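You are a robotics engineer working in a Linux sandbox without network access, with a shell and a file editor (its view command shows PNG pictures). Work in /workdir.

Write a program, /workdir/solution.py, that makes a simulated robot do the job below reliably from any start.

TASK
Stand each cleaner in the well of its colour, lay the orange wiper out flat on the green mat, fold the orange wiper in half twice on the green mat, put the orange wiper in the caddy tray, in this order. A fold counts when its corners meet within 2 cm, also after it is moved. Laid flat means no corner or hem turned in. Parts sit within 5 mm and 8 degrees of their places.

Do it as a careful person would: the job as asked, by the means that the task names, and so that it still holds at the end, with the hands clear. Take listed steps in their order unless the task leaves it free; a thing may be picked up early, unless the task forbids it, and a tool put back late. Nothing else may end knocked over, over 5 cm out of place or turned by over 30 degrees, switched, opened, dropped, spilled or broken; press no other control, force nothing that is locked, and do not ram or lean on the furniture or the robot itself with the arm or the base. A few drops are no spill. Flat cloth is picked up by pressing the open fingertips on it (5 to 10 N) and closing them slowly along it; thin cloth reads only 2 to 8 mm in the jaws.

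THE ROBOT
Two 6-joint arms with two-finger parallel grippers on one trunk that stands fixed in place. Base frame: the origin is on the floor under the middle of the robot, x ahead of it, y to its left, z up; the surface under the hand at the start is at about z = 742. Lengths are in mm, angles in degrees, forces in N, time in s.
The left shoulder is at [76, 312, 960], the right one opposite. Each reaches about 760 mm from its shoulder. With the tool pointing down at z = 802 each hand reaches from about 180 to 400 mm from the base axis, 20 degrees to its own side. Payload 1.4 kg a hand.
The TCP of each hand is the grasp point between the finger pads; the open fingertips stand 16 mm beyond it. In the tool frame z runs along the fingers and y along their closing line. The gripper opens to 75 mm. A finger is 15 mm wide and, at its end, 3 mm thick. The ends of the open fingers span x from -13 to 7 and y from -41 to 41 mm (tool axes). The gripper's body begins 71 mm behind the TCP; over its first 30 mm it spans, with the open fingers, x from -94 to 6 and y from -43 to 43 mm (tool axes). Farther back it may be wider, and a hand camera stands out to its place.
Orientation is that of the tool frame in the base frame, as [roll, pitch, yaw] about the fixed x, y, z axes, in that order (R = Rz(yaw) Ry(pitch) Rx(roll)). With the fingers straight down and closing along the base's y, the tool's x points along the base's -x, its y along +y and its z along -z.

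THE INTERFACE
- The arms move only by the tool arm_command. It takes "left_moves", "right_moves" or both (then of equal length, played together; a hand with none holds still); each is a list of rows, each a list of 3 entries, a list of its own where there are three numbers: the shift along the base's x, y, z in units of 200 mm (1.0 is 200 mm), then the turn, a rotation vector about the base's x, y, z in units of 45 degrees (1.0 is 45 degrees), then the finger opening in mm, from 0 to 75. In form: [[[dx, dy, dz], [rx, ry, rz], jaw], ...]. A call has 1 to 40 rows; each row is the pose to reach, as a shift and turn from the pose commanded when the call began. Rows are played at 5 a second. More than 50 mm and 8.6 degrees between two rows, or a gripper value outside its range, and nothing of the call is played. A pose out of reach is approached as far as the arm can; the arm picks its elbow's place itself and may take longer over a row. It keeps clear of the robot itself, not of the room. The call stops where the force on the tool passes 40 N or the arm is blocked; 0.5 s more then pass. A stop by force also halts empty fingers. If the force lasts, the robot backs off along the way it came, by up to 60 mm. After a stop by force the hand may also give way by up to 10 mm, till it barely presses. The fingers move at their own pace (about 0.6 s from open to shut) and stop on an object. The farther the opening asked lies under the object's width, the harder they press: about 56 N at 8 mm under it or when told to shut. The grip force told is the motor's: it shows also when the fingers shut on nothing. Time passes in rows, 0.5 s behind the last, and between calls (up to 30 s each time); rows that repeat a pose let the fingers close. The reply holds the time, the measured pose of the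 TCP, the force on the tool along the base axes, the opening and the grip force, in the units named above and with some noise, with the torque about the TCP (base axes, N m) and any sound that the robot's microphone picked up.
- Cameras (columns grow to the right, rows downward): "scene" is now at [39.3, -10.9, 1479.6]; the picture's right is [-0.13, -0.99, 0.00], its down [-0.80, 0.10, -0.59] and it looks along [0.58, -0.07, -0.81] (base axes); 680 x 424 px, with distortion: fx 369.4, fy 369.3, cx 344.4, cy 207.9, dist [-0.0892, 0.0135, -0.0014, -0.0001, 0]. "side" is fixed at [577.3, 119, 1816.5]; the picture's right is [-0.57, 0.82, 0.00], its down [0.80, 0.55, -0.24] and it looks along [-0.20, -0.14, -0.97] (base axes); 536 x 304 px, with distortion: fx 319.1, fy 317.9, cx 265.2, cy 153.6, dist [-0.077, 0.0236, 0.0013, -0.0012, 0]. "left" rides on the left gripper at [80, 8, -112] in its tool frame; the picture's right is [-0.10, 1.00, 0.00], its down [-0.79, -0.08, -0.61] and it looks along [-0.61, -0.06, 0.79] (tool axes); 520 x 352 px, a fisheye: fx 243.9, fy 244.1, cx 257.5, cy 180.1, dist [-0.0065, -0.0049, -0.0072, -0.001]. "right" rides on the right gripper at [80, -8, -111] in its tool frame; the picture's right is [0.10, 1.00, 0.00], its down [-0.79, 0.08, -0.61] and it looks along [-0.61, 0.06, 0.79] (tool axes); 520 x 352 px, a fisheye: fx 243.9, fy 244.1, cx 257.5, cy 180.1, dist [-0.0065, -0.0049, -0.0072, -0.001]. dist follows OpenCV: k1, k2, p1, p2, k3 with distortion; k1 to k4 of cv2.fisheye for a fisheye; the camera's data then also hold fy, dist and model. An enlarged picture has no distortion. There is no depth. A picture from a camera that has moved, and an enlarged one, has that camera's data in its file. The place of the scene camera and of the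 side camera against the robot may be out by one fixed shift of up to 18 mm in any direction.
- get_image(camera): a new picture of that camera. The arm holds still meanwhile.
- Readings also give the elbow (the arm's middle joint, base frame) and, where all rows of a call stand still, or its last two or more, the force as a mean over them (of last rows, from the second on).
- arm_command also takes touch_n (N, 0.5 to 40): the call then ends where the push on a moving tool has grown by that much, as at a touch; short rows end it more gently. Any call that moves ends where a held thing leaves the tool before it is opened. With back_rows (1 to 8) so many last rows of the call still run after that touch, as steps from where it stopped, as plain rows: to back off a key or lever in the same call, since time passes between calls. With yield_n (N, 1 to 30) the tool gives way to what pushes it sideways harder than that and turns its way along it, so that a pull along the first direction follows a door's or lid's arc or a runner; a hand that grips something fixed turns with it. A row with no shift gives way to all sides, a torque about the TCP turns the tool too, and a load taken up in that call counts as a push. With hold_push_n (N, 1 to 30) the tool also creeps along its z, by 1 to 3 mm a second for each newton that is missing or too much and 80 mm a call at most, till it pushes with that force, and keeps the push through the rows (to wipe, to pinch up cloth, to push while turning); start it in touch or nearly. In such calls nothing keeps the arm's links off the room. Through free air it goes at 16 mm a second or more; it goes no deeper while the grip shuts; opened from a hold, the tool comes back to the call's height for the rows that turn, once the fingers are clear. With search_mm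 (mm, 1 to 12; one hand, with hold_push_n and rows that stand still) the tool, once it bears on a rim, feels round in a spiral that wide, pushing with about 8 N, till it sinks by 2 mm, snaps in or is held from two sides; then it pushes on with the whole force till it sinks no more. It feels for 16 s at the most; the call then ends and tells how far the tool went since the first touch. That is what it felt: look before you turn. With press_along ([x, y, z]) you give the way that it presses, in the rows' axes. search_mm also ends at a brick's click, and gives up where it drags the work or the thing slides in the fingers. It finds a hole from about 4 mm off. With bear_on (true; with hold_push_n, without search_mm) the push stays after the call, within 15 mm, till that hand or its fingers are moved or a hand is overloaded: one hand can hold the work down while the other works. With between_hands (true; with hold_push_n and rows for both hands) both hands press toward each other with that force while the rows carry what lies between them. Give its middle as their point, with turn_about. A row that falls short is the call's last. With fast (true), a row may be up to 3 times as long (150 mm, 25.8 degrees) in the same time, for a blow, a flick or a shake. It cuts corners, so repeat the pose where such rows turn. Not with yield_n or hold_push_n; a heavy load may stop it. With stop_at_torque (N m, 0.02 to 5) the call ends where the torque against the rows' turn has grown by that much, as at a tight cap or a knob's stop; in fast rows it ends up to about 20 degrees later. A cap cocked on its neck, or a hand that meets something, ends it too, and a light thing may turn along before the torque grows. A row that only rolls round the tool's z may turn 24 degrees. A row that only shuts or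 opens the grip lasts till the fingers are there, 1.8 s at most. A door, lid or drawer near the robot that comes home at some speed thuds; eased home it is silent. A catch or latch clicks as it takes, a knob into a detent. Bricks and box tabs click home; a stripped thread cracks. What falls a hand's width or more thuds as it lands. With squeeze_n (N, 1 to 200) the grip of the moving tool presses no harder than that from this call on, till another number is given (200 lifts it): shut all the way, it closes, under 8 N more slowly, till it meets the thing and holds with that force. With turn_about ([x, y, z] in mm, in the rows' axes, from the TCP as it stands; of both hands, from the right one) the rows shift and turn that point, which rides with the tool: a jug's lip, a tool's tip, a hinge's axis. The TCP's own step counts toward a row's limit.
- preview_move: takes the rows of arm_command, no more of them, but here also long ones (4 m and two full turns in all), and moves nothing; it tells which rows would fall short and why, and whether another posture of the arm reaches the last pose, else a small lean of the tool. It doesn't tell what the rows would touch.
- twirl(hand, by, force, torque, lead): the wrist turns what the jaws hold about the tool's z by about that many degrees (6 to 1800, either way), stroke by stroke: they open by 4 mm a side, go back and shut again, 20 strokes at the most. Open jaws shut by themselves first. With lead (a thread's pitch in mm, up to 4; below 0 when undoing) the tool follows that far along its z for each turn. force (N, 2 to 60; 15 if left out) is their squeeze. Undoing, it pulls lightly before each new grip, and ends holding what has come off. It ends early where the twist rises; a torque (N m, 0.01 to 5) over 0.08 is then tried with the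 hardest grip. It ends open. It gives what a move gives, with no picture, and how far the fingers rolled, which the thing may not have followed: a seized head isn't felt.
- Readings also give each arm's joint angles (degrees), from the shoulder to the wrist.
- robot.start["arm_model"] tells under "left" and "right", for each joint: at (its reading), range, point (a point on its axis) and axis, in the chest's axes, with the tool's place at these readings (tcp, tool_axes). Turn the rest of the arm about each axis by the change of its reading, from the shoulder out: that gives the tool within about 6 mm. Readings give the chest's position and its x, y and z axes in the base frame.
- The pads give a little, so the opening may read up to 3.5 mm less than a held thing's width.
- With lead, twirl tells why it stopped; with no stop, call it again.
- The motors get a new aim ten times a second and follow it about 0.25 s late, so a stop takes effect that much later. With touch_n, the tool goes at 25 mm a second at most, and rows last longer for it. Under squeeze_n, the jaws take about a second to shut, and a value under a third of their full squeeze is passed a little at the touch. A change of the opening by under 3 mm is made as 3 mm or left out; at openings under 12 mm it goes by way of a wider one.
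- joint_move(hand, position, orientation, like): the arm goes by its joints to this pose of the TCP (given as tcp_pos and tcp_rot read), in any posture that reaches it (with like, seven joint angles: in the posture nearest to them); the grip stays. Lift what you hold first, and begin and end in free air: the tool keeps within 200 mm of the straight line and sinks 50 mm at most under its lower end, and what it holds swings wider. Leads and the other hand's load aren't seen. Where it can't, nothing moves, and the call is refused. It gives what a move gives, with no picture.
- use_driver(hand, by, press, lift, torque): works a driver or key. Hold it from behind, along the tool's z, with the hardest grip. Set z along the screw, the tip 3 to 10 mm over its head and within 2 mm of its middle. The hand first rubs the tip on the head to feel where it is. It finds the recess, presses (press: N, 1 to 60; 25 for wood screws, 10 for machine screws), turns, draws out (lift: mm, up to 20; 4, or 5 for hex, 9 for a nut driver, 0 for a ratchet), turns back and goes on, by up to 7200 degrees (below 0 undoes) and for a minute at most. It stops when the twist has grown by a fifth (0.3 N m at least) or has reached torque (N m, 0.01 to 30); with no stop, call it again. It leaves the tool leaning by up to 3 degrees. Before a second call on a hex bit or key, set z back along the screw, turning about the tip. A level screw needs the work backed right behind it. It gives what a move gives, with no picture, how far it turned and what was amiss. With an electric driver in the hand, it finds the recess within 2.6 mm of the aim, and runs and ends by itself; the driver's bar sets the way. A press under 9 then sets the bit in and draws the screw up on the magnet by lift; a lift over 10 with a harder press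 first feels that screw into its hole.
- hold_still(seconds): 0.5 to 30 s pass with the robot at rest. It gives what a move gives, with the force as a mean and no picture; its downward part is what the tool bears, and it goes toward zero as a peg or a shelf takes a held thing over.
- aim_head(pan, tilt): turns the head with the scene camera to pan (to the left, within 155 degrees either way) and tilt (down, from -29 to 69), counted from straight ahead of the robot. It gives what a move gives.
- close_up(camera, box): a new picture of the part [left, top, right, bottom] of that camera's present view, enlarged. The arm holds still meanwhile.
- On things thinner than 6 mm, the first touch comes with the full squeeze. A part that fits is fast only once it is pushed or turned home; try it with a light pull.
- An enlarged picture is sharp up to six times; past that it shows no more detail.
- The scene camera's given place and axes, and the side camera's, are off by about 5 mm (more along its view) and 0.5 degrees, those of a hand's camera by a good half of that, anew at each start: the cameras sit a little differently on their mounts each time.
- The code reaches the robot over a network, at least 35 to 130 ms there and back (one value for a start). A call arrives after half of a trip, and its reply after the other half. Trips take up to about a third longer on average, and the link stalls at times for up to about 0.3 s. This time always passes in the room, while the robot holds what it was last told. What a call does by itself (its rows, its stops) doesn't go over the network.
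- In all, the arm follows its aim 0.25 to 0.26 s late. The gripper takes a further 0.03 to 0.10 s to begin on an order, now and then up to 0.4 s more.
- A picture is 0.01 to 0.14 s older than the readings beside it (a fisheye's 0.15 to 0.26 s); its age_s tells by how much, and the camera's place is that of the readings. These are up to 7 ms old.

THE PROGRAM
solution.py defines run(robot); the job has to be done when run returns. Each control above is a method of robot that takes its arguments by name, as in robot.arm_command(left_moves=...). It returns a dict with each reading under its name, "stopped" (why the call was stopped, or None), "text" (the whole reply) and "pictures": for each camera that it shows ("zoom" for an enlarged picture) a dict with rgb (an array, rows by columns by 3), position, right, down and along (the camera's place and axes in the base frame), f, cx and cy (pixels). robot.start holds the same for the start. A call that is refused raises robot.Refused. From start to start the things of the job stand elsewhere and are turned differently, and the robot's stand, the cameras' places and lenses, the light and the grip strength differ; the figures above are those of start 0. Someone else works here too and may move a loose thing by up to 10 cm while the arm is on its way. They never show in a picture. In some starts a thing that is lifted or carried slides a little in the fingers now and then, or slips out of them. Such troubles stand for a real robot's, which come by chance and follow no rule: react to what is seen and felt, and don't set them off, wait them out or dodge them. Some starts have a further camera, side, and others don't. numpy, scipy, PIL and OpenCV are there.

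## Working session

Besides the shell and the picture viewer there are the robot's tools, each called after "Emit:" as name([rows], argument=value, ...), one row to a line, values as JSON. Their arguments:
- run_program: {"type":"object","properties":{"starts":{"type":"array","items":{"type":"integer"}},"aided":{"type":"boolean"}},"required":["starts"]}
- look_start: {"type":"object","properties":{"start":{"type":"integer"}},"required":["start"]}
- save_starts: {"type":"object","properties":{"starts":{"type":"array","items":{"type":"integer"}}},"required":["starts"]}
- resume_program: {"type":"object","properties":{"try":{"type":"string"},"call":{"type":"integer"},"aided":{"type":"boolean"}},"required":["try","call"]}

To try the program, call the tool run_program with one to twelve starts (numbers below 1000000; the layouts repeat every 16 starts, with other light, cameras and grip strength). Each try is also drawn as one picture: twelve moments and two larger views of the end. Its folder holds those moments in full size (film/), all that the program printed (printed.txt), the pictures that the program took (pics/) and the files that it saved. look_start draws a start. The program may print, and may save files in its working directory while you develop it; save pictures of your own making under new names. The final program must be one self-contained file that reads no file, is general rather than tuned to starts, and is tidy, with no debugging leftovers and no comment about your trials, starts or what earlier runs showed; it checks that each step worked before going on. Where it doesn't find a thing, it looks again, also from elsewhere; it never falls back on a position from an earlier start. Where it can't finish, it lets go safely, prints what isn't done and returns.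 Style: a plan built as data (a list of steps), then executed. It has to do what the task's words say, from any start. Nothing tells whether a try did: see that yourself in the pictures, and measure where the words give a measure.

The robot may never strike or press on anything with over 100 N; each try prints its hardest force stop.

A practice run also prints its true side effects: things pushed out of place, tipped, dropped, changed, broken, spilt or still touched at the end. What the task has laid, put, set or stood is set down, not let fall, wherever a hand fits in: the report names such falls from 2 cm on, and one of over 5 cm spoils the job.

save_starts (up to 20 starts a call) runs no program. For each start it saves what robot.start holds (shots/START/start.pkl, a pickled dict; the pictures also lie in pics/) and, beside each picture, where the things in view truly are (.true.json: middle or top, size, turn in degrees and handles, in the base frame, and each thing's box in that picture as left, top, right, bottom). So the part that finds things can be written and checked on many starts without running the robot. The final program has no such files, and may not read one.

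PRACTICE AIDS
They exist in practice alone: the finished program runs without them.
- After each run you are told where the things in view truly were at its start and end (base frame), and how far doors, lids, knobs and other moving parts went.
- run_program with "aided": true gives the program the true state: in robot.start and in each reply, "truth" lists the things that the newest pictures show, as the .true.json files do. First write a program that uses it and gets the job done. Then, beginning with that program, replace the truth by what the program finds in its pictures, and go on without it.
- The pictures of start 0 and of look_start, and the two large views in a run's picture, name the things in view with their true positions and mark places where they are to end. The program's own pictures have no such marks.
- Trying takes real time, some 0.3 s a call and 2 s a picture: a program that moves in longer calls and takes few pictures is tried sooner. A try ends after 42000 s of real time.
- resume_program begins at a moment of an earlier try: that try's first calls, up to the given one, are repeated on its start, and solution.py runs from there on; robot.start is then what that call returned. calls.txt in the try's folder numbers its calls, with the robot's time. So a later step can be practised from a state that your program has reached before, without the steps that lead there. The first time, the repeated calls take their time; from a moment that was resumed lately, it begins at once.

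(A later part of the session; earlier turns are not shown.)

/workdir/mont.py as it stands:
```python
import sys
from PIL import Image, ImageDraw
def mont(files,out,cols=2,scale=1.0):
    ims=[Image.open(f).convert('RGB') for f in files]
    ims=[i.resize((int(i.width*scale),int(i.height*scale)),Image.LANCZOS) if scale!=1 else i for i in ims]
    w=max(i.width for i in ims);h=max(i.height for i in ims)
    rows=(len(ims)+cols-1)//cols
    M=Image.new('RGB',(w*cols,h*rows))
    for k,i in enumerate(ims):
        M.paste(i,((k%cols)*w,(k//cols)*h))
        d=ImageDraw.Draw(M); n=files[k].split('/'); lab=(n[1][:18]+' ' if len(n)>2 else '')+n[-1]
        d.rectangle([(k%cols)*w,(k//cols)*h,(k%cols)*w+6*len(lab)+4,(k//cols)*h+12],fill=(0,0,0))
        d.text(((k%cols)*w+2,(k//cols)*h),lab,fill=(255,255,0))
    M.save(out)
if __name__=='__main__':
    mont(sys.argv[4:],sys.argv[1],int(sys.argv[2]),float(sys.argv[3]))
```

Emit:
run_program(starts=[244,245,246,247,248,249,250,251,252,253,254,255])

```text
start 244: the program ran to its end; ended at 1497 s after 695 calls; force stops 0; side effects: none; picture: runs/132_start244/film.png
truly, at the start (base frame, mm): contact cleaner can middle [597.0, 49.0, 802.0], turned 171.0 degrees; alcohol bottle middle [563.0, 124.0, 790.0], turned -55.0 degrees; swab tube middle [652.0, 206.0, 785.0], turned 133.0 degrees; grease pen middle [546.0, 230.0, 795.0], turned -71.0 degrees; orange wiper middle [374.0, -259.0, 764.0], its own corners [[440.0, -171.0, 743.0], [433.0, -275.0, 743.0], [349.0, -303.0, 743.0], [384.0, -199.0, 774.0]], 25% lying open; green mat top [360.0, -195.0, 742.0], turned 90.0 degrees; caddy tray top [294.0, 130.0, 744.0], turned 90.0 degrees; blue lead middle [294.0, 433.0, 743.0]; brown lead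 middle [294.0, 535.0, 743.0]; black lead middle [294.0, 331.0, 743.0]; blue plug middle [422.0, 457.0, 746.0], turned -90.0 degrees; blue plug middle [422.0, 409.0, 746.0], turned -90.0 degrees; brown plug middle [422.0, 511.0, 746.0], turned -90.0 degrees; black plug middle [422.0, 355.0, 746.0], turned -90.0 degrees; brown plug middle [422.0, 559.0, 746.0], turned -90.0 degrees; black plug middle [422.0, 307.0, 746.0], turned -90.0 degrees
truly, at the end (base frame, mm): contact cleaner can middle [423.0, 198.0, 807.0], turned 133.0 degrees; alcohol bottle middle [424.0, 144.0, 795.0], turned -85.0 degrees; swab tube middle [423.0, 96.0, 790.0], turned 63.0 degrees; grease pen middle [423.0, 57.0, 800.0], turned -88.0 degrees; orange wiper middle [298.0, 141.0, 748.0], its own corners [[361.0, 64.0, 752.0], [358.0, 64.0, 745.0], [360.0, 63.0, 746.0], [359.0, 65.0, 751.0]], 26% lying open; green mat top [360.0, -195.0, 742.0], turned 90.0 degrees; caddy tray top [294.0, 130.0, 744.0], turned 90.0 degrees; brown lead middle [294.0, 535.0, 743.0]; blue lead middle [294.0, 433.0, 743.0]; brown plug middle [422.0, 511.0, 746.0], turned -90.0 degrees; blue plug middle [422.0, 457.0, 746.0], turned -90.0 degrees; brown plug middle [422.0, 559.0, 746.0], turned -90.0 degrees; blue plug middle [422.0, 409.0, 746.0], turned -90.0 degrees; black lead middle [294.0, 331.0, 743.0]; black plug middle [422.0, 355.0, 746.0], turned -90.0 degrees; blue work t-shirt middle [374.0, -716.0, 786.0], its own corners (two of the hem, then the upper outer ends) [[473.0, -759.0, 742.0], [440.0, -740.0, 741.0], [471.0, -676.0, 770.0], [470.0, -691.0, 744.0]], the middle of its top edge [315.0, -695.0, 819.0], 12% lying open

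start 245: the program ran to its end; ended at 545 s after 317 calls; force stops 0; side effects: none; picture: runs/132_start245/film.png
truly, at the start (base frame, mm): contact cleaner can middle [640.0, 18.0, 802.0], turned 154.0 degrees; alcohol bottle middle [683.0, 240.0, 790.0], turned -113.0 degrees; swab tube middle [545.0, 165.0, 785.0], turned 22.0 degrees; grease pen middle [657.0, 171.0, 795.0], turned -68.0 degrees; orange wiper middle [361.0, -152.0, 758.0], its own corners [[442.0, -71.0, 743.0], [426.0, -159.0, 743.0], [303.0, -197.0, 743.0], [318.0, -79.0, 757.0]], 27% lying open; green mat top [410.0, -145.0, 742.0], turned 90.0 degrees; caddy tray top [344.0, 180.0, 744.0], turned 90.0 degrees; blue lead middle [344.0, 483.0, 743.0]; black lead middle [344.0, 381.0, 743.0]; brown lead middle [344.0, 585.0, 743.0]; blue plug middle [472.0, 459.0, 746.0], turned -90.0 degrees; blue plug middle [472.0, 507.0, 746.0], turned -90.0 degrees; black plug middle [472.0, 405.0, 746.0], turned -90.0 degrees; brown plug middle [472.0, 561.0, 746.0], turned -90.0 degrees; black plug middle [472.0, 357.0, 746.0], turned -90.0 degrees; brown plug middle [472.0, 609.0, 746.0], turned -90.0 degrees
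truly, at the end (base frame, mm): contact cleaner can middle [473.0, 247.0, 807.0], turned 96.0 degrees; alcohol bottle middle [473.0, 193.0, 795.0], turned 177.0 degrees; swab tube middle [474.0, 147.0, 790.0], turned 22.0 degrees; grease pen middle [474.0, 107.0, 800.0], turned -78.0 degrees; orange wiper middle [347.0, 165.0, 748.0], its own corners [[419.0, 98.0, 747.0], [421.0, 98.0, 750.0], [422.0, 98.0, 757.0], [419.0, 101.0, 745.0]], 25% lying open; green mat top [410.0, -145.0, 742.0], turned 90.0 degrees; caddy tray top [344.0, 180.0, 744.0], turned 90.0 degrees; blue lead middle [344.0, 483.0, 743.0]; brown lead middle [344.0, 585.0, 743.0]; black lead middle [344.0, 381.0, 743.0]; blue plug middle [472.0, 507.0, 746.0], turned -90.0 degrees; blue plug middle [472.0, 459.0, 746.0], turned -90.0 degrees; blue work t-shirt middle [424.0, -666.0, 786.0], its own corners (two of the hem, then the upper outer ends) [[523.0, -709.0, 742.0], [490.0, -690.0, 741.0], [521.0, -626.0, 770.0], [520.0, -640.0, 744.0]], the middle of its top edge [365.0, -645.0, 819.0], 12% lying open; brown plug middle [472.0, 561.0, 746.0], turned -90.0 degrees; black plug middle [472.0, 405.0, 746.0], turned -90.0 degrees; brown plug middle [472.0, 609.0, 746.0], turned -90.0 degrees

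start 246: the program ran to its end; ended at 513 s after 298 calls; force stops 0; side effects: none; picture: runs/132_start246/film.png
truly, at the start (base frame, mm): contact cleaner can middle [587.0, 210.0, 802.0], turned 2.0 degrees; alcohol bottle middle [613.0, 109.0, 790.0], turned 24.0 degrees; swab tube middle [500.0, 162.0, 785.0], turned -124.0 degrees; grease pen middle [533.0, 257.0, 795.0], turned -83.0 degrees; orange wiper middle [363.0, -131.0, 758.0], its own corners [[467.0, -79.0, 747.0], [430.0, -154.0, 743.0], [305.0, -154.0, 743.0], [248.0, -85.0, 743.0]], 30% lying open; green mat top [360.0, -145.0, 742.0], turned 90.0 degrees; caddy tray top [294.0, 180.0, 744.0], turned 90.0 degrees; blue lead middle [294.0, 483.0, 743.0]; black lead middle [294.0, 381.0, 743.0]; brown lead middle [294.0, 585.0, 743.0]; blue plug middle [422.0, 459.0, 746.0], turned -90.0 degrees; blue plug middle [422.0, 507.0, 746.0], turned -90.0 degrees; black plug middle [422.0, 405.0, 746.0], turned -90.0 degrees; brown plug middle [422.0, 561.0, 746.0], turned -90.0 degrees; black plug middle [422.0, 357.0, 746.0], turned -90.0 degrees; brown plug middle [422.0, 609.0, 746.0], turned -90.0 degrees
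truly, at the end (base frame, mm): contact cleaner can middle [422.0, 248.0, 807.0], turned -68.0 degrees; alcohol bottle middle [424.0, 193.0, 795.0], turned -16.0 degrees; swab tube middle [423.0, 148.0, 790.0], turned -15.0 degrees; grease pen middle [423.0, 108.0, 800.0], turned -73.0 degrees; orange wiper middle [290.0, 182.0, 748.0], its own corners [[350.0, 100.0, 749.0], [347.0, 103.0, 747.0], [347.0, 106.0, 745.0], [351.0, 104.0, 751.0]], 26% lying open; green mat top [360.0, -145.0, 742.0], turned 90.0 degrees; caddy tray top [294.0, 180.0, 744.0], turned 90.0 degrees; blue lead middle [294.0, 483.0, 743.0]; brown lead middle [294.0, 585.0, 743.0]; blue plug middle [422.0, 507.0, 746.0], turned -90.0 degrees; blue plug middle [422.0, 459.0, 746.0], turned -90.0 degrees; black lead middle [294.0, 381.0, 743.0]; brown plug middle [422.0, 561.0, 746.0], turned -90.0 degrees; blue work t-shirt middle [374.0, -666.0, 786.0], its own corners (two of the hem, then the upper outer ends) [[473.0, -709.0, 742.0], [440.0, -690.0, 741.0], [471.0, -626.0, 770.0], [470.0, -641.0, 744.0]], the middle of its top edge [315.0, -645.0, 819.0], 12% lying open; black plug middle [422.0, 405.0, 746.0], turned -90.0 degrees; brown plug middle [422.0, 609.0, 746.0], turned -90.0 degrees

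start 247: the program ran to its end; ended at 1908 s after 928 calls; force stops 0; side effects: none; picture: runs/132_start247/film.png
truly, at the start (base frame, mm): contact cleaner can middle [645.0, 67.0, 802.0], turned -102.0 degrees; alcohol bottle middle [666.0, 193.0, 790.0], turned 33.0 degrees; swab tube middle [633.0, 260.0, 785.0], turned -95.0 degrees; grease pen middle [547.0, 226.0, 795.0], turned -104.0 degrees; orange wiper middle [417.0, -176.0, 760.0], its own corners [[520.0, -158.0, 743.0], [464.0, -223.0, 743.0], [378.0, -210.0, 743.0], [403.0, -65.0, 752.0]], 25% lying open; green mat top [410.0, -145.0, 742.0], turned 90.0 degrees; caddy tray top [344.0, 180.0, 744.0], turned 90.0 degrees; blue lead middle [344.0, 483.0, 743.0]; black lead middle [344.0, 381.0, 743.0]; brown lead middle [344.0, 585.0, 743.0]; blue plug middle [472.0, 459.0, 746.0], turned -90.0 degrees; blue plug middle [472.0, 507.0, 746.0], turned -90.0 degrees; black plug middle [472.0, 405.0, 746.0], turned -90.0 degrees; brown plug middle [472.0, 561.0, 746.0], turned -90.0 degrees; black plug middle [472.0, 357.0, 746.0], turned -90.0 degrees; brown plug middle [472.0, 609.0, 746.0], turned -90.0 degrees
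truly, at the end (base frame, mm): contact cleaner can middle [474.0, 249.0, 807.0], turned -141.0 degrees; alcohol bottle middle [474.0, 193.0, 795.0], turned -37.0 degrees; swab tube middle [473.0, 148.0, 790.0], turned -166.0 degrees; grease pen middle [473.0, 107.0, 800.0], turned -124.0 degrees; orange wiper middle [350.0, 169.0, 748.0], its own corners [[411.0, 89.0, 751.0], [402.0, 107.0, 762.0], [409.0, 92.0, 745.0], [410.0, 91.0, 746.0]], 26% lying open; green mat top [410.0, -145.0, 742.0], turned 90.0 degrees; caddy tray top [344.0, 180.0, 744.0], turned 90.0 degrees; blue lead middle [344.0, 483.0, 743.0]; brown lead middle [344.0, 585.0, 743.0]; black lead middle [344.0, 381.0, 743.0]; blue plug middle [472.0, 507.0, 746.0], turned -90.0 degrees; blue plug middle [472.0, 459.0, 746.0], turned -90.0 degrees; blue work t-shirt middle [424.0, -666.0, 786.0], its own corners (two of the hem, then the upper outer ends) [[522.0, -709.0, 742.0], [490.0, -690.0, 741.0], [520.0, -626.0, 770.0], [520.0, -641.0, 744.0]], the middle of its top edge [365.0, -645.0, 819.0], 12% lying open; brown plug middle [472.0, 561.0, 746.0], turned -90.0 degrees; black plug middle [472.0, 405.0, 746.0], turned -90.0 degrees; brown plug middle [472.0, 609.0, 746.0], turned -90.0 degrees
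Trouble: the fingers have missed the middle of the wiper.

start 248: the program ran to its end; ended at 909 s after 482 calls; force stops 2, the hardest at 46 N; side effects: none; picture: runs/132_start248/film.png
truly, at the start (base frame, mm): contact cleaner can middle [688.0, 130.0, 802.0], turned 134.0 degrees; alcohol bottle middle [607.0, 211.0, 790.0], turned -26.0 degrees; swab tube middle [502.0, 162.0, 785.0], turned -116.0 degrees; grease pen middle [617.0, 310.0, 795.0], turned -88.0 degrees; orange wiper middle [334.0, -63.0, 764.0], its own corners [[382.0, 26.0, 750.0], [389.0, -71.0, 743.0], [308.0, -124.0, 743.0], [319.0, 15.0, 789.0]], 21% lying open; green mat top [360.0, -95.0, 742.0], turned 90.0 degrees; caddy tray top [294.0, 230.0, 744.0], turned 90.0 degrees; cleaning caddy middle [325.0, 230.0, 759.0], turned -90.0 degrees; black plug middle [422.0, 407.0, 746.0], turned -90.0 degrees; black lead middle [294.0, 431.0, 743.0]; black plug middle [422.0, 455.0, 746.0], turned -90.0 degrees; blue plug middle [422.0, 509.0, 746.0], turned -90.0 degrees; blue lead middle [294.0, 533.0, 743.0]; blue plug middle [422.0, 557.0, 746.0], turned -90.0 degrees
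truly, at the end (base frame, mm): contact cleaner can middle [423.0, 299.0, 807.0], turned 84.0 degrees; alcohol bottle middle [423.0, 243.0, 795.0], turned -105.0 degrees; swab tube middle [423.0, 197.0, 790.0], turned -37.0 degrees; grease pen middle [423.0, 157.0, 800.0], turned -106.0 degrees; orange wiper middle [298.0, 237.0, 749.0], its own corners [[368.0, 169.0, 756.0], [368.0, 173.0, 754.0], [367.0, 164.0, 748.0], [369.0, 170.0, 745.0]], 25% lying open; green mat top [360.0, -95.0, 742.0], turned 90.0 degrees; caddy tray top [294.0, 230.0, 744.0], turned 90.0 degrees; blue lead middle [294.0, 533.0, 743.0]; black lead middle [294.0, 431.0, 743.0]; blue work t-shirt middle [374.0, -616.0, 786.0], its own corners (two of the hem, then the upper outer ends) [[472.0, -659.0, 742.0], [440.0, -640.0, 741.0], [470.0, -576.0, 770.0], [470.0, -591.0, 744.0]], the middle of its top edge [315.0, -595.0, 819.0], 12% lying open; blue plug middle [422.0, 509.0, 746.0], turned -90.0 degrees; black plug middle [422.0, 455.0, 746.0], turned -90.0 degrees; blue plug middle [422.0, 557.0, 746.0], turned -90.0 degrees; brown lead middle [294.0, 635.0, 743.0]; black plug middle [422.0, 407.0, 746.0], turned -90.0 degrees; brown plug middle [422.0, 611.0, 746.0], turned -90.0 degrees
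Trouble: the fingers have missed the wiper.
Trouble: a hand has met something: stopped in row 6 (right hand): the force on the tool passed its limit at 45 N (the readings are from after the stop); the commanded pose is now the measured one.
Trouble: a hand has met something: stopped in row 3 (right hand): the force on the tool passed its limit at 46 N (the readings are from after the stop); the commanded pose is now the measured one.
Trouble: the fingers have missed the wiper.
Trouble: the fingers have missed the wiper.

start 249: the program ran to its end; ended at 744 s after 417 calls; force stops 0; side effects: none; picture: runs/132_start249/film.png
truly, at the start (base frame, mm): contact cleaner can middle [624.0, 85.0, 802.0], turned 12.0 degrees; alcohol bottle middle [555.0, 56.0, 790.0], turned 8.0 degrees; swab tube middle [574.0, 169.0, 785.0], turned -34.0 degrees; grease pen middle [667.0, 160.0, 795.0], turned -120.0 degrees; orange wiper middle [423.0, -177.0, 762.0], its own corners [[484.0, -103.0, 751.0], [480.0, -197.0, 743.0], [365.0, -209.0, 743.0], [421.0, -99.0, 752.0]], 22% lying open; green mat top [410.0, -195.0, 742.0], turned 90.0 degrees; caddy tray top [344.0, 130.0, 744.0], turned 90.0 degrees; blue lead middle [344.0, 433.0, 743.0]; brown lead middle [344.0, 535.0, 743.0]; black lead middle [344.0, 331.0, 743.0]; blue plug middle [472.0, 457.0, 746.0], turned -90.0 degrees; blue plug middle [472.0, 409.0, 746.0], turned -90.0 degrees; brown plug middle [472.0, 511.0, 746.0], turned -90.0 degrees; black plug middle [472.0, 355.0, 746.0], turned -90.0 degrees; brown plug middle [472.0, 559.0, 746.0], turned -90.0 degrees; black plug middle [472.0, 307.0, 746.0], turned -90.0 degrees
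truly, at the end (base frame, mm): contact cleaner can middle [474.0, 197.0, 807.0], turned -38.0 degrees; alcohol bottle middle [474.0, 144.0, 795.0], turned -101.0 degrees; swab tube middle [473.0, 96.0, 790.0], turned -94.0 degrees; grease pen middle [473.0, 56.0, 800.0], turned -39.0 degrees; orange wiper middle [360.0, 136.0, 749.0], its own corners [[440.0, 80.0, 745.0], [437.0, 78.0, 746.0], [436.0, 80.0, 751.0], [436.0, 84.0, 770.0]], 25% lying open; green mat top [410.0, -195.0, 742.0], turned 90.0 degrees; caddy tray top [344.0, 130.0, 744.0], turned 90.0 degrees; brown lead middle [344.0, 535.0, 743.0]; blue lead middle [344.0, 433.0, 743.0]; brown plug middle [472.0, 511.0, 746.0], turned -90.0 degrees; blue plug middle [472.0, 457.0, 746.0], turned -90.0 degrees; black lead middle [344.0, 331.0, 743.0]; brown plug middle [472.0, 559.0, 746.0], turned -90.0 degrees; blue plug middle [472.0, 409.0, 746.0], turned -90.0 degrees; black plug middle [472.0, 355.0, 746.0], turned -90.0 degrees; blue work t-shirt middle [424.0, -716.0, 786.0], its own corners (two of the hem, then the upper outer ends) [[522.0, -759.0, 742.0], [490.0, -740.0, 741.0], [520.0, -676.0, 770.0], [520.0, -691.0, 744.0]], the middle of its top edge [365.0, -695.0, 819.0], 12% lying open

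start 250: the program ran to its end; ended at 838 s after 441 calls; force stops 0; side effects: none; picture: runs/132_start250/film.png
truly, at the start (base frame, mm): contact cleaner can middle [686.0, -32.0, 802.0], turned 31.0 degrees; alcohol bottle middle [717.0, 133.0, 790.0], turned -144.0 degrees; swab tube middle [542.0, 122.0, 785.0], turned -55.0 degrees; grease pen middle [527.0, 226.0, 795.0], turned -98.0 degrees; orange wiper middle [358.0, -252.0, 759.0], its own corners [[478.0, -240.0, 743.0], [410.0, -305.0, 743.0], [278.0, -251.0, 743.0], [297.0, -155.0, 743.0]], 29% lying open; green mat top [360.0, -195.0, 742.0], turned 90.0 degrees; caddy tray top [294.0, 130.0, 744.0], turned 90.0 degrees; blue lead middle [294.0, 433.0, 743.0]; brown lead middle [294.0, 535.0, 743.0]; black lead middle [294.0, 331.0, 743.0]; blue plug middle [422.0, 457.0, 746.0], turned -90.0 degrees; blue plug middle [422.0, 409.0, 746.0], turned -90.0 degrees; brown plug middle [422.0, 511.0, 746.0], turned -90.0 degrees; black plug middle [422.0, 355.0, 746.0], turned -90.0 degrees; brown plug middle [422.0, 559.0, 746.0], turned -90.0 degrees; black plug middle [422.0, 307.0, 746.0], turned -90.0 degrees
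truly, at the end (base frame, mm): contact cleaner can middle [424.0, 198.0, 807.0], turned -9.0 degrees; alcohol bottle middle [424.0, 144.0, 795.0], turned 146.0 degrees; swab tube middle [422.0, 96.0, 790.0], turned -125.0 degrees; grease pen middle [423.0, 57.0, 800.0], turned -117.0 degrees; orange wiper middle [293.0, 129.0, 748.0], its own corners [[369.0, 62.0, 746.0], [367.0, 65.0, 745.0], [365.0, 61.0, 757.0], [363.0, 63.0, 749.0]], 26% lying open; green mat top [360.0, -195.0, 742.0], turned 90.0 degrees; caddy tray top [294.0, 130.0, 744.0], turned 90.0 degrees; brown lead middle [294.0, 535.0, 743.0]; blue lead middle [294.0, 433.0, 743.0]; brown plug middle [422.0, 511.0, 746.0], turned -90.0 degrees; blue plug middle [422.0, 457.0, 746.0], turned -90.0 degrees; brown plug middle [422.0, 559.0, 746.0], turned -90.0 degrees; blue plug middle [422.0, 409.0, 746.0], turned -90.0 degrees; black lead middle [294.0, 331.0, 743.0]; black plug middle [422.0, 355.0, 746.0], turned -90.0 degrees; blue work t-shirt middle [374.0, -716.0, 786.0], its own corners (two of the hem, then the upper outer ends) [[472.0, -759.0, 742.0], [440.0, -740.0, 741.0], [470.0, -676.0, 770.0], [470.0, -691.0, 744.0]], the middle of its top edge [315.0, -695.0, 819.0], 12% lying open

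start 251: the program ran to its end; ended at 554 s after 307 calls; force stops 0; side effects: none; picture: runs/132_start251/film.png
truly, at the start (base frame, mm): contact cleaner can middle [611.0, 264.0, 802.0], turned -97.0 degrees; alcohol bottle middle [505.0, 226.0, 790.0], turned -3.0 degrees; swab tube middle [613.0, 140.0, 785.0], turned 56.0 degrees; grease pen middle [596.0, 348.0, 795.0], turned -112.0 degrees; orange wiper middle [417.0, -51.0, 760.0], its own corners [[508.0, -3.0, 756.0], [471.0, -86.0, 743.0], [354.0, -55.0, 743.0], [382.0, 34.0, 744.0]], 23% lying open; green mat top [360.0, -45.0, 742.0], turned 90.0 degrees; caddy tray top [294.0, 280.0, 744.0], turned 90.0 degrees; cleaning caddy middle [325.0, 280.0, 759.0], turned -90.0 degrees; black lead middle [294.0, 481.0, 743.0]; black plug middle [422.0, 457.0, 746.0], turned -90.0 degrees; black plug middle [422.0, 505.0, 746.0], turned -90.0 degrees; blue plug middle [422.0, 559.0, 746.0], turned -90.0 degrees; blue lead middle [294.0, 583.0, 743.0]; blue plug middle [422.0, 607.0, 746.0], turned -90.0 degrees
truly, at the end (base frame, mm): contact cleaner can middle [424.0, 347.0, 807.0], turned -178.0 degrees; alcohol bottle middle [423.0, 293.0, 795.0], turned -82.0 degrees; swab tube middle [423.0, 246.0, 790.0], turned -25.0 degrees; grease pen middle [423.0, 207.0, 800.0], turned -133.0 degrees; orange wiper middle [300.0, 290.0, 748.0], its own corners [[369.0, 217.0, 750.0], [371.0, 222.0, 746.0], [374.0, 223.0, 745.0], [368.0, 222.0, 751.0]], 27% lying open; green mat top [360.0, -45.0, 742.0], turned 90.0 degrees; caddy tray top [294.0, 280.0, 744.0], turned 90.0 degrees; blue work t-shirt middle [374.0, -566.0, 786.0], its own corners (two of the hem, then the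 upper outer ends) [[472.0, -609.0, 742.0], [440.0, -590.0, 741.0], [471.0, -526.0, 770.0], [470.0, -541.0, 744.0]], the middle of its top edge [315.0, -545.0, 819.0], 12% lying open; black lead middle [294.0, 481.0, 743.0]; blue lead middle [294.0, 583.0, 743.0]; black plug middle [422.0, 505.0, 746.0], turned -90.0 degrees; black plug middle [422.0, 457.0, 746.0], turned -90.0 degrees; blue plug middle [422.0, 559.0, 746.0], turned -90.0 degrees; blue plug middle [422.0, 607.0, 746.0], turned -90.0 degrees; brown lead middle [294.0, 685.0, 743.0]; brown plug middle [422.0, 661.0, 746.0], turned -90.0 degrees

start 252: the program ran to its end; ended at 568 s after 321 calls; force stops 0; side effects: none; picture: runs/132_start252/film.png
truly, at the start (base frame, mm): contact cleaner can middle [498.0, 245.0, 802.0], turned 94.0 degrees; alcohol bottle middle [670.0, 160.0, 790.0], turned -174.0 degrees; swab tube middle [612.0, 35.0, 785.0], turned -156.0 degrees; grease pen middle [599.0, 335.0, 795.0], turned -63.0 degrees; orange wiper middle [363.0, -74.0, 764.0], its own corners [[449.0, -59.0, 753.0], [394.0, -117.0, 743.0], [321.0, -111.0, 773.0], [349.0, 18.0, 743.0]], 22% lying open; green mat top [360.0, -45.0, 742.0], turned 90.0 degrees; caddy tray top [294.0, 280.0, 744.0], turned 90.0 degrees; cleaning caddy middle [325.0, 280.0, 759.0], turned -90.0 degrees; black plug middle [422.0, 457.0, 746.0], turned -90.0 degrees; black lead middle [294.0, 481.0, 743.0]; black plug middle [422.0, 505.0, 746.0], turned -90.0 degrees; blue plug middle [422.0, 559.0, 746.0], turned -90.0 degrees; blue lead middle [294.0, 583.0, 743.0]; blue plug middle [422.0, 607.0, 746.0], turned -90.0 degrees
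truly, at the end (base frame, mm): contact cleaner can middle [424.0, 348.0, 807.0], turned 14.0 degrees; alcohol bottle middle [424.0, 293.0, 795.0], turned 107.0 degrees; swab tube middle [423.0, 246.0, 790.0], turned 154.0 degrees; grease pen middle [423.0, 207.0, 800.0], turned -74.0 degrees; orange wiper middle [307.0, 287.0, 749.0], its own corners [[382.0, 226.0, 747.0], [387.0, 227.0, 748.0], [389.0, 226.0, 750.0], [383.0, 229.0, 745.0]], 25% lying open; green mat top [360.0, -45.0, 742.0], turned 90.0 degrees; caddy tray top [294.0, 280.0, 744.0], turned 90.0 degrees; blue work t-shirt middle [374.0, -566.0, 786.0], its own corners (two of the hem, then the upper outer ends) [[472.0, -609.0, 742.0], [440.0, -590.0, 741.0], [471.0, -526.0, 770.0], [470.0, -541.0, 744.0]], the middle of its top edge [315.0, -545.0, 819.0], 12% lying open; black lead middle [294.0, 481.0, 743.0]; blue lead middle [294.0, 583.0, 743.0]; black plug middle [422.0, 505.0, 746.0], turned -90.0 degrees; black plug middle [422.0, 457.0, 746.0], turned -90.0 degrees; blue plug middle [422.0, 559.0, 746.0], turned -90.0 degrees; blue plug middle [422.0, 607.0, 746.0], turned -90.0 degrees; brown lead middle [294.0, 685.0, 743.0]; brown plug middle [422.0, 661.0, 746.0], turned -90.0 degrees

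start 253: the program ran to its end; ended at 456 s after 289 calls; force stops 0; side effects: none; picture: runs/132_start253/film.png
truly, at the start (base frame, mm): contact cleaner can middle [674.0, 68.0, 802.0], turned -38.0 degrees; alcohol bottle middle [613.0, 152.0, 790.0], turned 20.0 degrees; swab tube middle [512.0, 53.0, 785.0], turned 20.0 degrees; grease pen middle [504.0, 214.0, 795.0], turned -81.0 degrees; orange wiper middle [313.0, -187.0, 757.0], its own corners [[402.0, -110.0, 745.0], [382.0, -196.0, 743.0], [289.0, -248.0, 743.0], [199.0, -129.0, 743.0]], 36% lying open; green mat top [360.0, -195.0, 742.0], turned 90.0 degrees; caddy tray top [294.0, 130.0, 744.0], turned 90.0 degrees; blue lead middle [294.0, 433.0, 743.0]; brown lead middle [294.0, 535.0, 743.0]; black lead middle [294.0, 331.0, 743.0]; blue plug middle [422.0, 457.0, 746.0], turned -90.0 degrees; blue plug middle [422.0, 409.0, 746.0], turned -90.0 degrees; brown plug middle [422.0, 511.0, 746.0], turned -90.0 degrees; black plug middle [422.0, 355.0, 746.0], turned -90.0 degrees; brown plug middle [422.0, 559.0, 746.0], turned -90.0 degrees; black plug middle [422.0, 307.0, 746.0], turned -90.0 degrees
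truly, at the end (base frame, mm): contact cleaner can middle [424.0, 197.0, 807.0], turned -88.0 degrees; alcohol bottle middle [424.0, 143.0, 795.0], turned -49.0 degrees; swab tube middle [424.0, 96.0, 790.0], turned -40.0 degrees; grease pen middle [423.0, 57.0, 800.0], turned -101.0 degrees; orange wiper middle [286.0, 136.0, 748.0], its own corners [[346.0, 57.0, 746.0], [344.0, 61.0, 745.0], [343.0, 53.0, 753.0], [342.0, 54.0, 750.0]], 26% lying open; green mat top [360.0, -195.0, 742.0], turned 90.0 degrees; caddy tray top [294.0, 130.0, 744.0], turned 90.0 degrees; brown lead middle [294.0, 535.0, 743.0]; blue lead middle [294.0, 433.0, 743.0]; brown plug middle [422.0, 511.0, 746.0], turned -90.0 degrees; blue plug middle [422.0, 457.0, 746.0], turned -90.0 degrees; brown plug middle [422.0, 559.0, 746.0], turned -90.0 degrees; blue plug middle [422.0, 409.0, 746.0], turned -90.0 degrees; black lead middle [294.0, 331.0, 743.0]; black plug middle [422.0, 355.0, 746.0], turned -90.0 degrees; blue work t-shirt middle [374.0, -716.0, 786.0], its own corners (two of the hem, then the upper outer ends) [[472.0, -759.0, 742.0], [440.0, -740.0, 741.0], [470.0, -676.0, 770.0], [470.0, -691.0, 744.0]], the middle of its top edge [315.0, -695.0, 819.0], 12% lying open

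start 254: the program ran to its end; ended at 577 s after 338 calls; force stops 0; side effects: none; picture: runs/132_start254/film.png
truly, at the start (base frame, mm): contact cleaner can middle [682.0, 131.0, 802.0], turned 47.0 degrees; alcohol bottle middle [740.0, 215.0, 790.0], turned 22.0 degrees; swab tube middle [551.0, 196.0, 785.0], turned 41.0 degrees; grease pen middle [540.0, 322.0, 795.0], turned -89.0 degrees; orange wiper middle [376.0, -100.0, 767.0], its own corners [[460.0, -80.0, 743.0], [405.0, -141.0, 743.0], [326.0, -117.0, 778.0], [401.0, -23.0, 752.0]], 18% lying open; green mat top [410.0, -95.0, 742.0], turned 90.0 degrees; caddy tray top [344.0, 230.0, 744.0], turned 90.0 degrees; cleaning caddy middle [375.0, 230.0, 759.0], turned -90.0 degrees; black lead middle [344.0, 431.0, 743.0]; black plug middle [472.0, 407.0, 746.0], turned -90.0 degrees; black plug middle [472.0, 455.0, 746.0], turned -90.0 degrees; blue lead middle [344.0, 533.0, 743.0]
truly, at the end (base frame, mm): contact cleaner can middle [472.0, 298.0, 807.0], turned -3.0 degrees; alcohol bottle middle [474.0, 243.0, 795.0], turned -37.0 degrees; swab tube middle [474.0, 198.0, 790.0], turned 0.0 degrees; grease pen middle [472.0, 158.0, 800.0], turned -109.0 degrees; orange wiper middle [350.0, 241.0, 748.0], its own corners [[415.0, 164.0, 745.0], [408.0, 164.0, 752.0], [409.0, 158.0, 757.0], [404.0, 165.0, 755.0]], 26% lying open; green mat top [410.0, -95.0, 742.0], turned 90.0 degrees; caddy tray top [344.0, 230.0, 744.0], turned 90.0 degrees; blue lead middle [344.0, 533.0, 743.0]; black lead middle [344.0, 431.0, 743.0]; blue work t-shirt middle [424.0, -616.0, 786.0], its own corners (two of the hem, then the upper outer ends) [[522.0, -659.0, 742.0],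 [490.0, -640.0, 741.0], [521.0, -576.0, 770.0], [520.0, -590.0, 744.0]], the middle of its top edge [365.0, -595.0, 819.0], 12% lying open; brown lead middle [344.0, 635.0, 743.0]; blue plug middle [472.0, 509.0, 746.0], turned -90.0 degrees; black plug middle [472.0, 455.0, 746.0], turned -90.0 degrees; blue plug middle [472.0, 557.0, 746.0], turned -90.0 degrees; black plug middle [472.0, 407.0, 746.0], turned -90.0 degrees; brown plug middle [472.0, 611.0, 746.0], turned -90.0 degrees

start 255: the program ran to its end; ended at 2787 s after 1276 calls; force stops 0; side effects: none; picture: runs/132_start255/film.png
truly, at the start (base frame, mm): contact cleaner can middle [671.0, -37.0, 802.0], turned -24.0 degrees; alcohol bottle middle [626.0, 198.0, 790.0], turned -37.0 degrees; swab tube middle [544.0, 136.0, 785.0], turned -111.0 degrees; grease pen middle [565.0, 223.0, 795.0], turned -104.0 degrees; orange wiper middle [406.0, -109.0, 761.0], its own corners [[489.0, -46.0, 745.0], [456.0, -137.0, 743.0], [335.0, -127.0, 743.0], [428.0, -26.0, 774.0]], 23% lying open; green mat top [410.0, -145.0, 742.0], turned 90.0 degrees; caddy tray top [344.0, 180.0, 744.0], turned 90.0 degrees; blue lead middle [344.0, 483.0, 743.0]; black lead middle [344.0, 381.0, 743.0]; brown lead middle [344.0, 585.0, 743.0]; blue plug middle [472.0, 459.0, 746.0], turned -90.0 degrees; blue plug middle [472.0, 507.0, 746.0], turned -90.0 degrees; black plug middle [472.0, 405.0, 746.0], turned -90.0 degrees; brown plug middle [472.0, 561.0, 746.0], turned -90.0 degrees; black plug middle [472.0, 357.0, 746.0], turned -90.0 degrees; brown plug middle [472.0, 609.0, 746.0], turned -90.0 degrees
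truly, at the end (base frame, mm): contact cleaner can middle [474.0, 248.0, 807.0], turned -59.0 degrees; alcohol bottle middle [474.0, 193.0, 795.0], turned -107.0 degrees; swab tube middle [473.0, 147.0, 790.0], turned 179.0 degrees; grease pen middle [473.0, 106.0, 800.0], turned -114.0 degrees; orange wiper middle [349.0, 184.0, 749.0], its own corners [[415.0, 110.0, 745.0], [413.0, 111.0, 748.0], [411.0, 103.0, 754.0], [403.0, 112.0, 760.0]], 25% lying open; green mat top [410.0, -145.0, 742.0], turned 90.0 degrees; caddy tray top [344.0, 180.0, 744.0], turned 90.0 degrees; blue lead middle [344.0, 483.0, 743.0]; brown lead middle [344.0, 585.0, 743.0]; black lead middle [344.0, 381.0, 743.0]; blue plug middle [472.0, 507.0, 746.0], turned -90.0 degrees; blue plug middle [472.0, 459.0, 746.0], turned -90.0 degrees; blue work t-shirt middle [424.0, -666.0, 786.0], its own corners (two of the hem, then the upper outer ends) [[522.0, -709.0, 742.0], [490.0, -690.0, 741.0], [520.0, -626.0, 770.0], [520.0, -641.0, 744.0]], the middle of its top edge [365.0, -645.0, 819.0], 12% lying open; brown plug middle [472.0, 561.0, 746.0], turned -90.0 degrees; black plug middle [472.0, 405.0, 746.0], turned -90.0 degrees; brown plug middle [472.0, 609.0, 746.0], turned -90.0 degrees
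Trouble: the fingers have missed the wiper.
Trouble: the fingers have missed the wiper.
Trouble: the fingers have missed the wiper.
Trouble: the fingers have missed the wiper.
Trouble: the fingers have missed the wiper.
```

```bash
cd /workdir; tail -12 runs/132_start249/calls.txt | paste -sd' '; ls runs/132_start249/pics | tail -6 | paste -sd' '; python mont.py v/m.png 4 0.7 $(for s in 249 247; do ls runs/132_start$s/pics/*.png | tail -2; done)
```

```text
406 718.2 s arm_command 407 719.6 s arm_command 408 721.8 s arm_command 409 723.4 s arm_command 410 724.8 s arm_command 411 724.8 s get_image 412 725.8 s arm_command 413 736.4 s arm_command 414 737.9 s arm_command 415 741.6 s arm_command 416 744.4 s arm_command 417 744.5 s close_up
431_zoom.json 431_zoom.png 459_right.json 459_right.png 466_zoom.json 466_zoom.png
```

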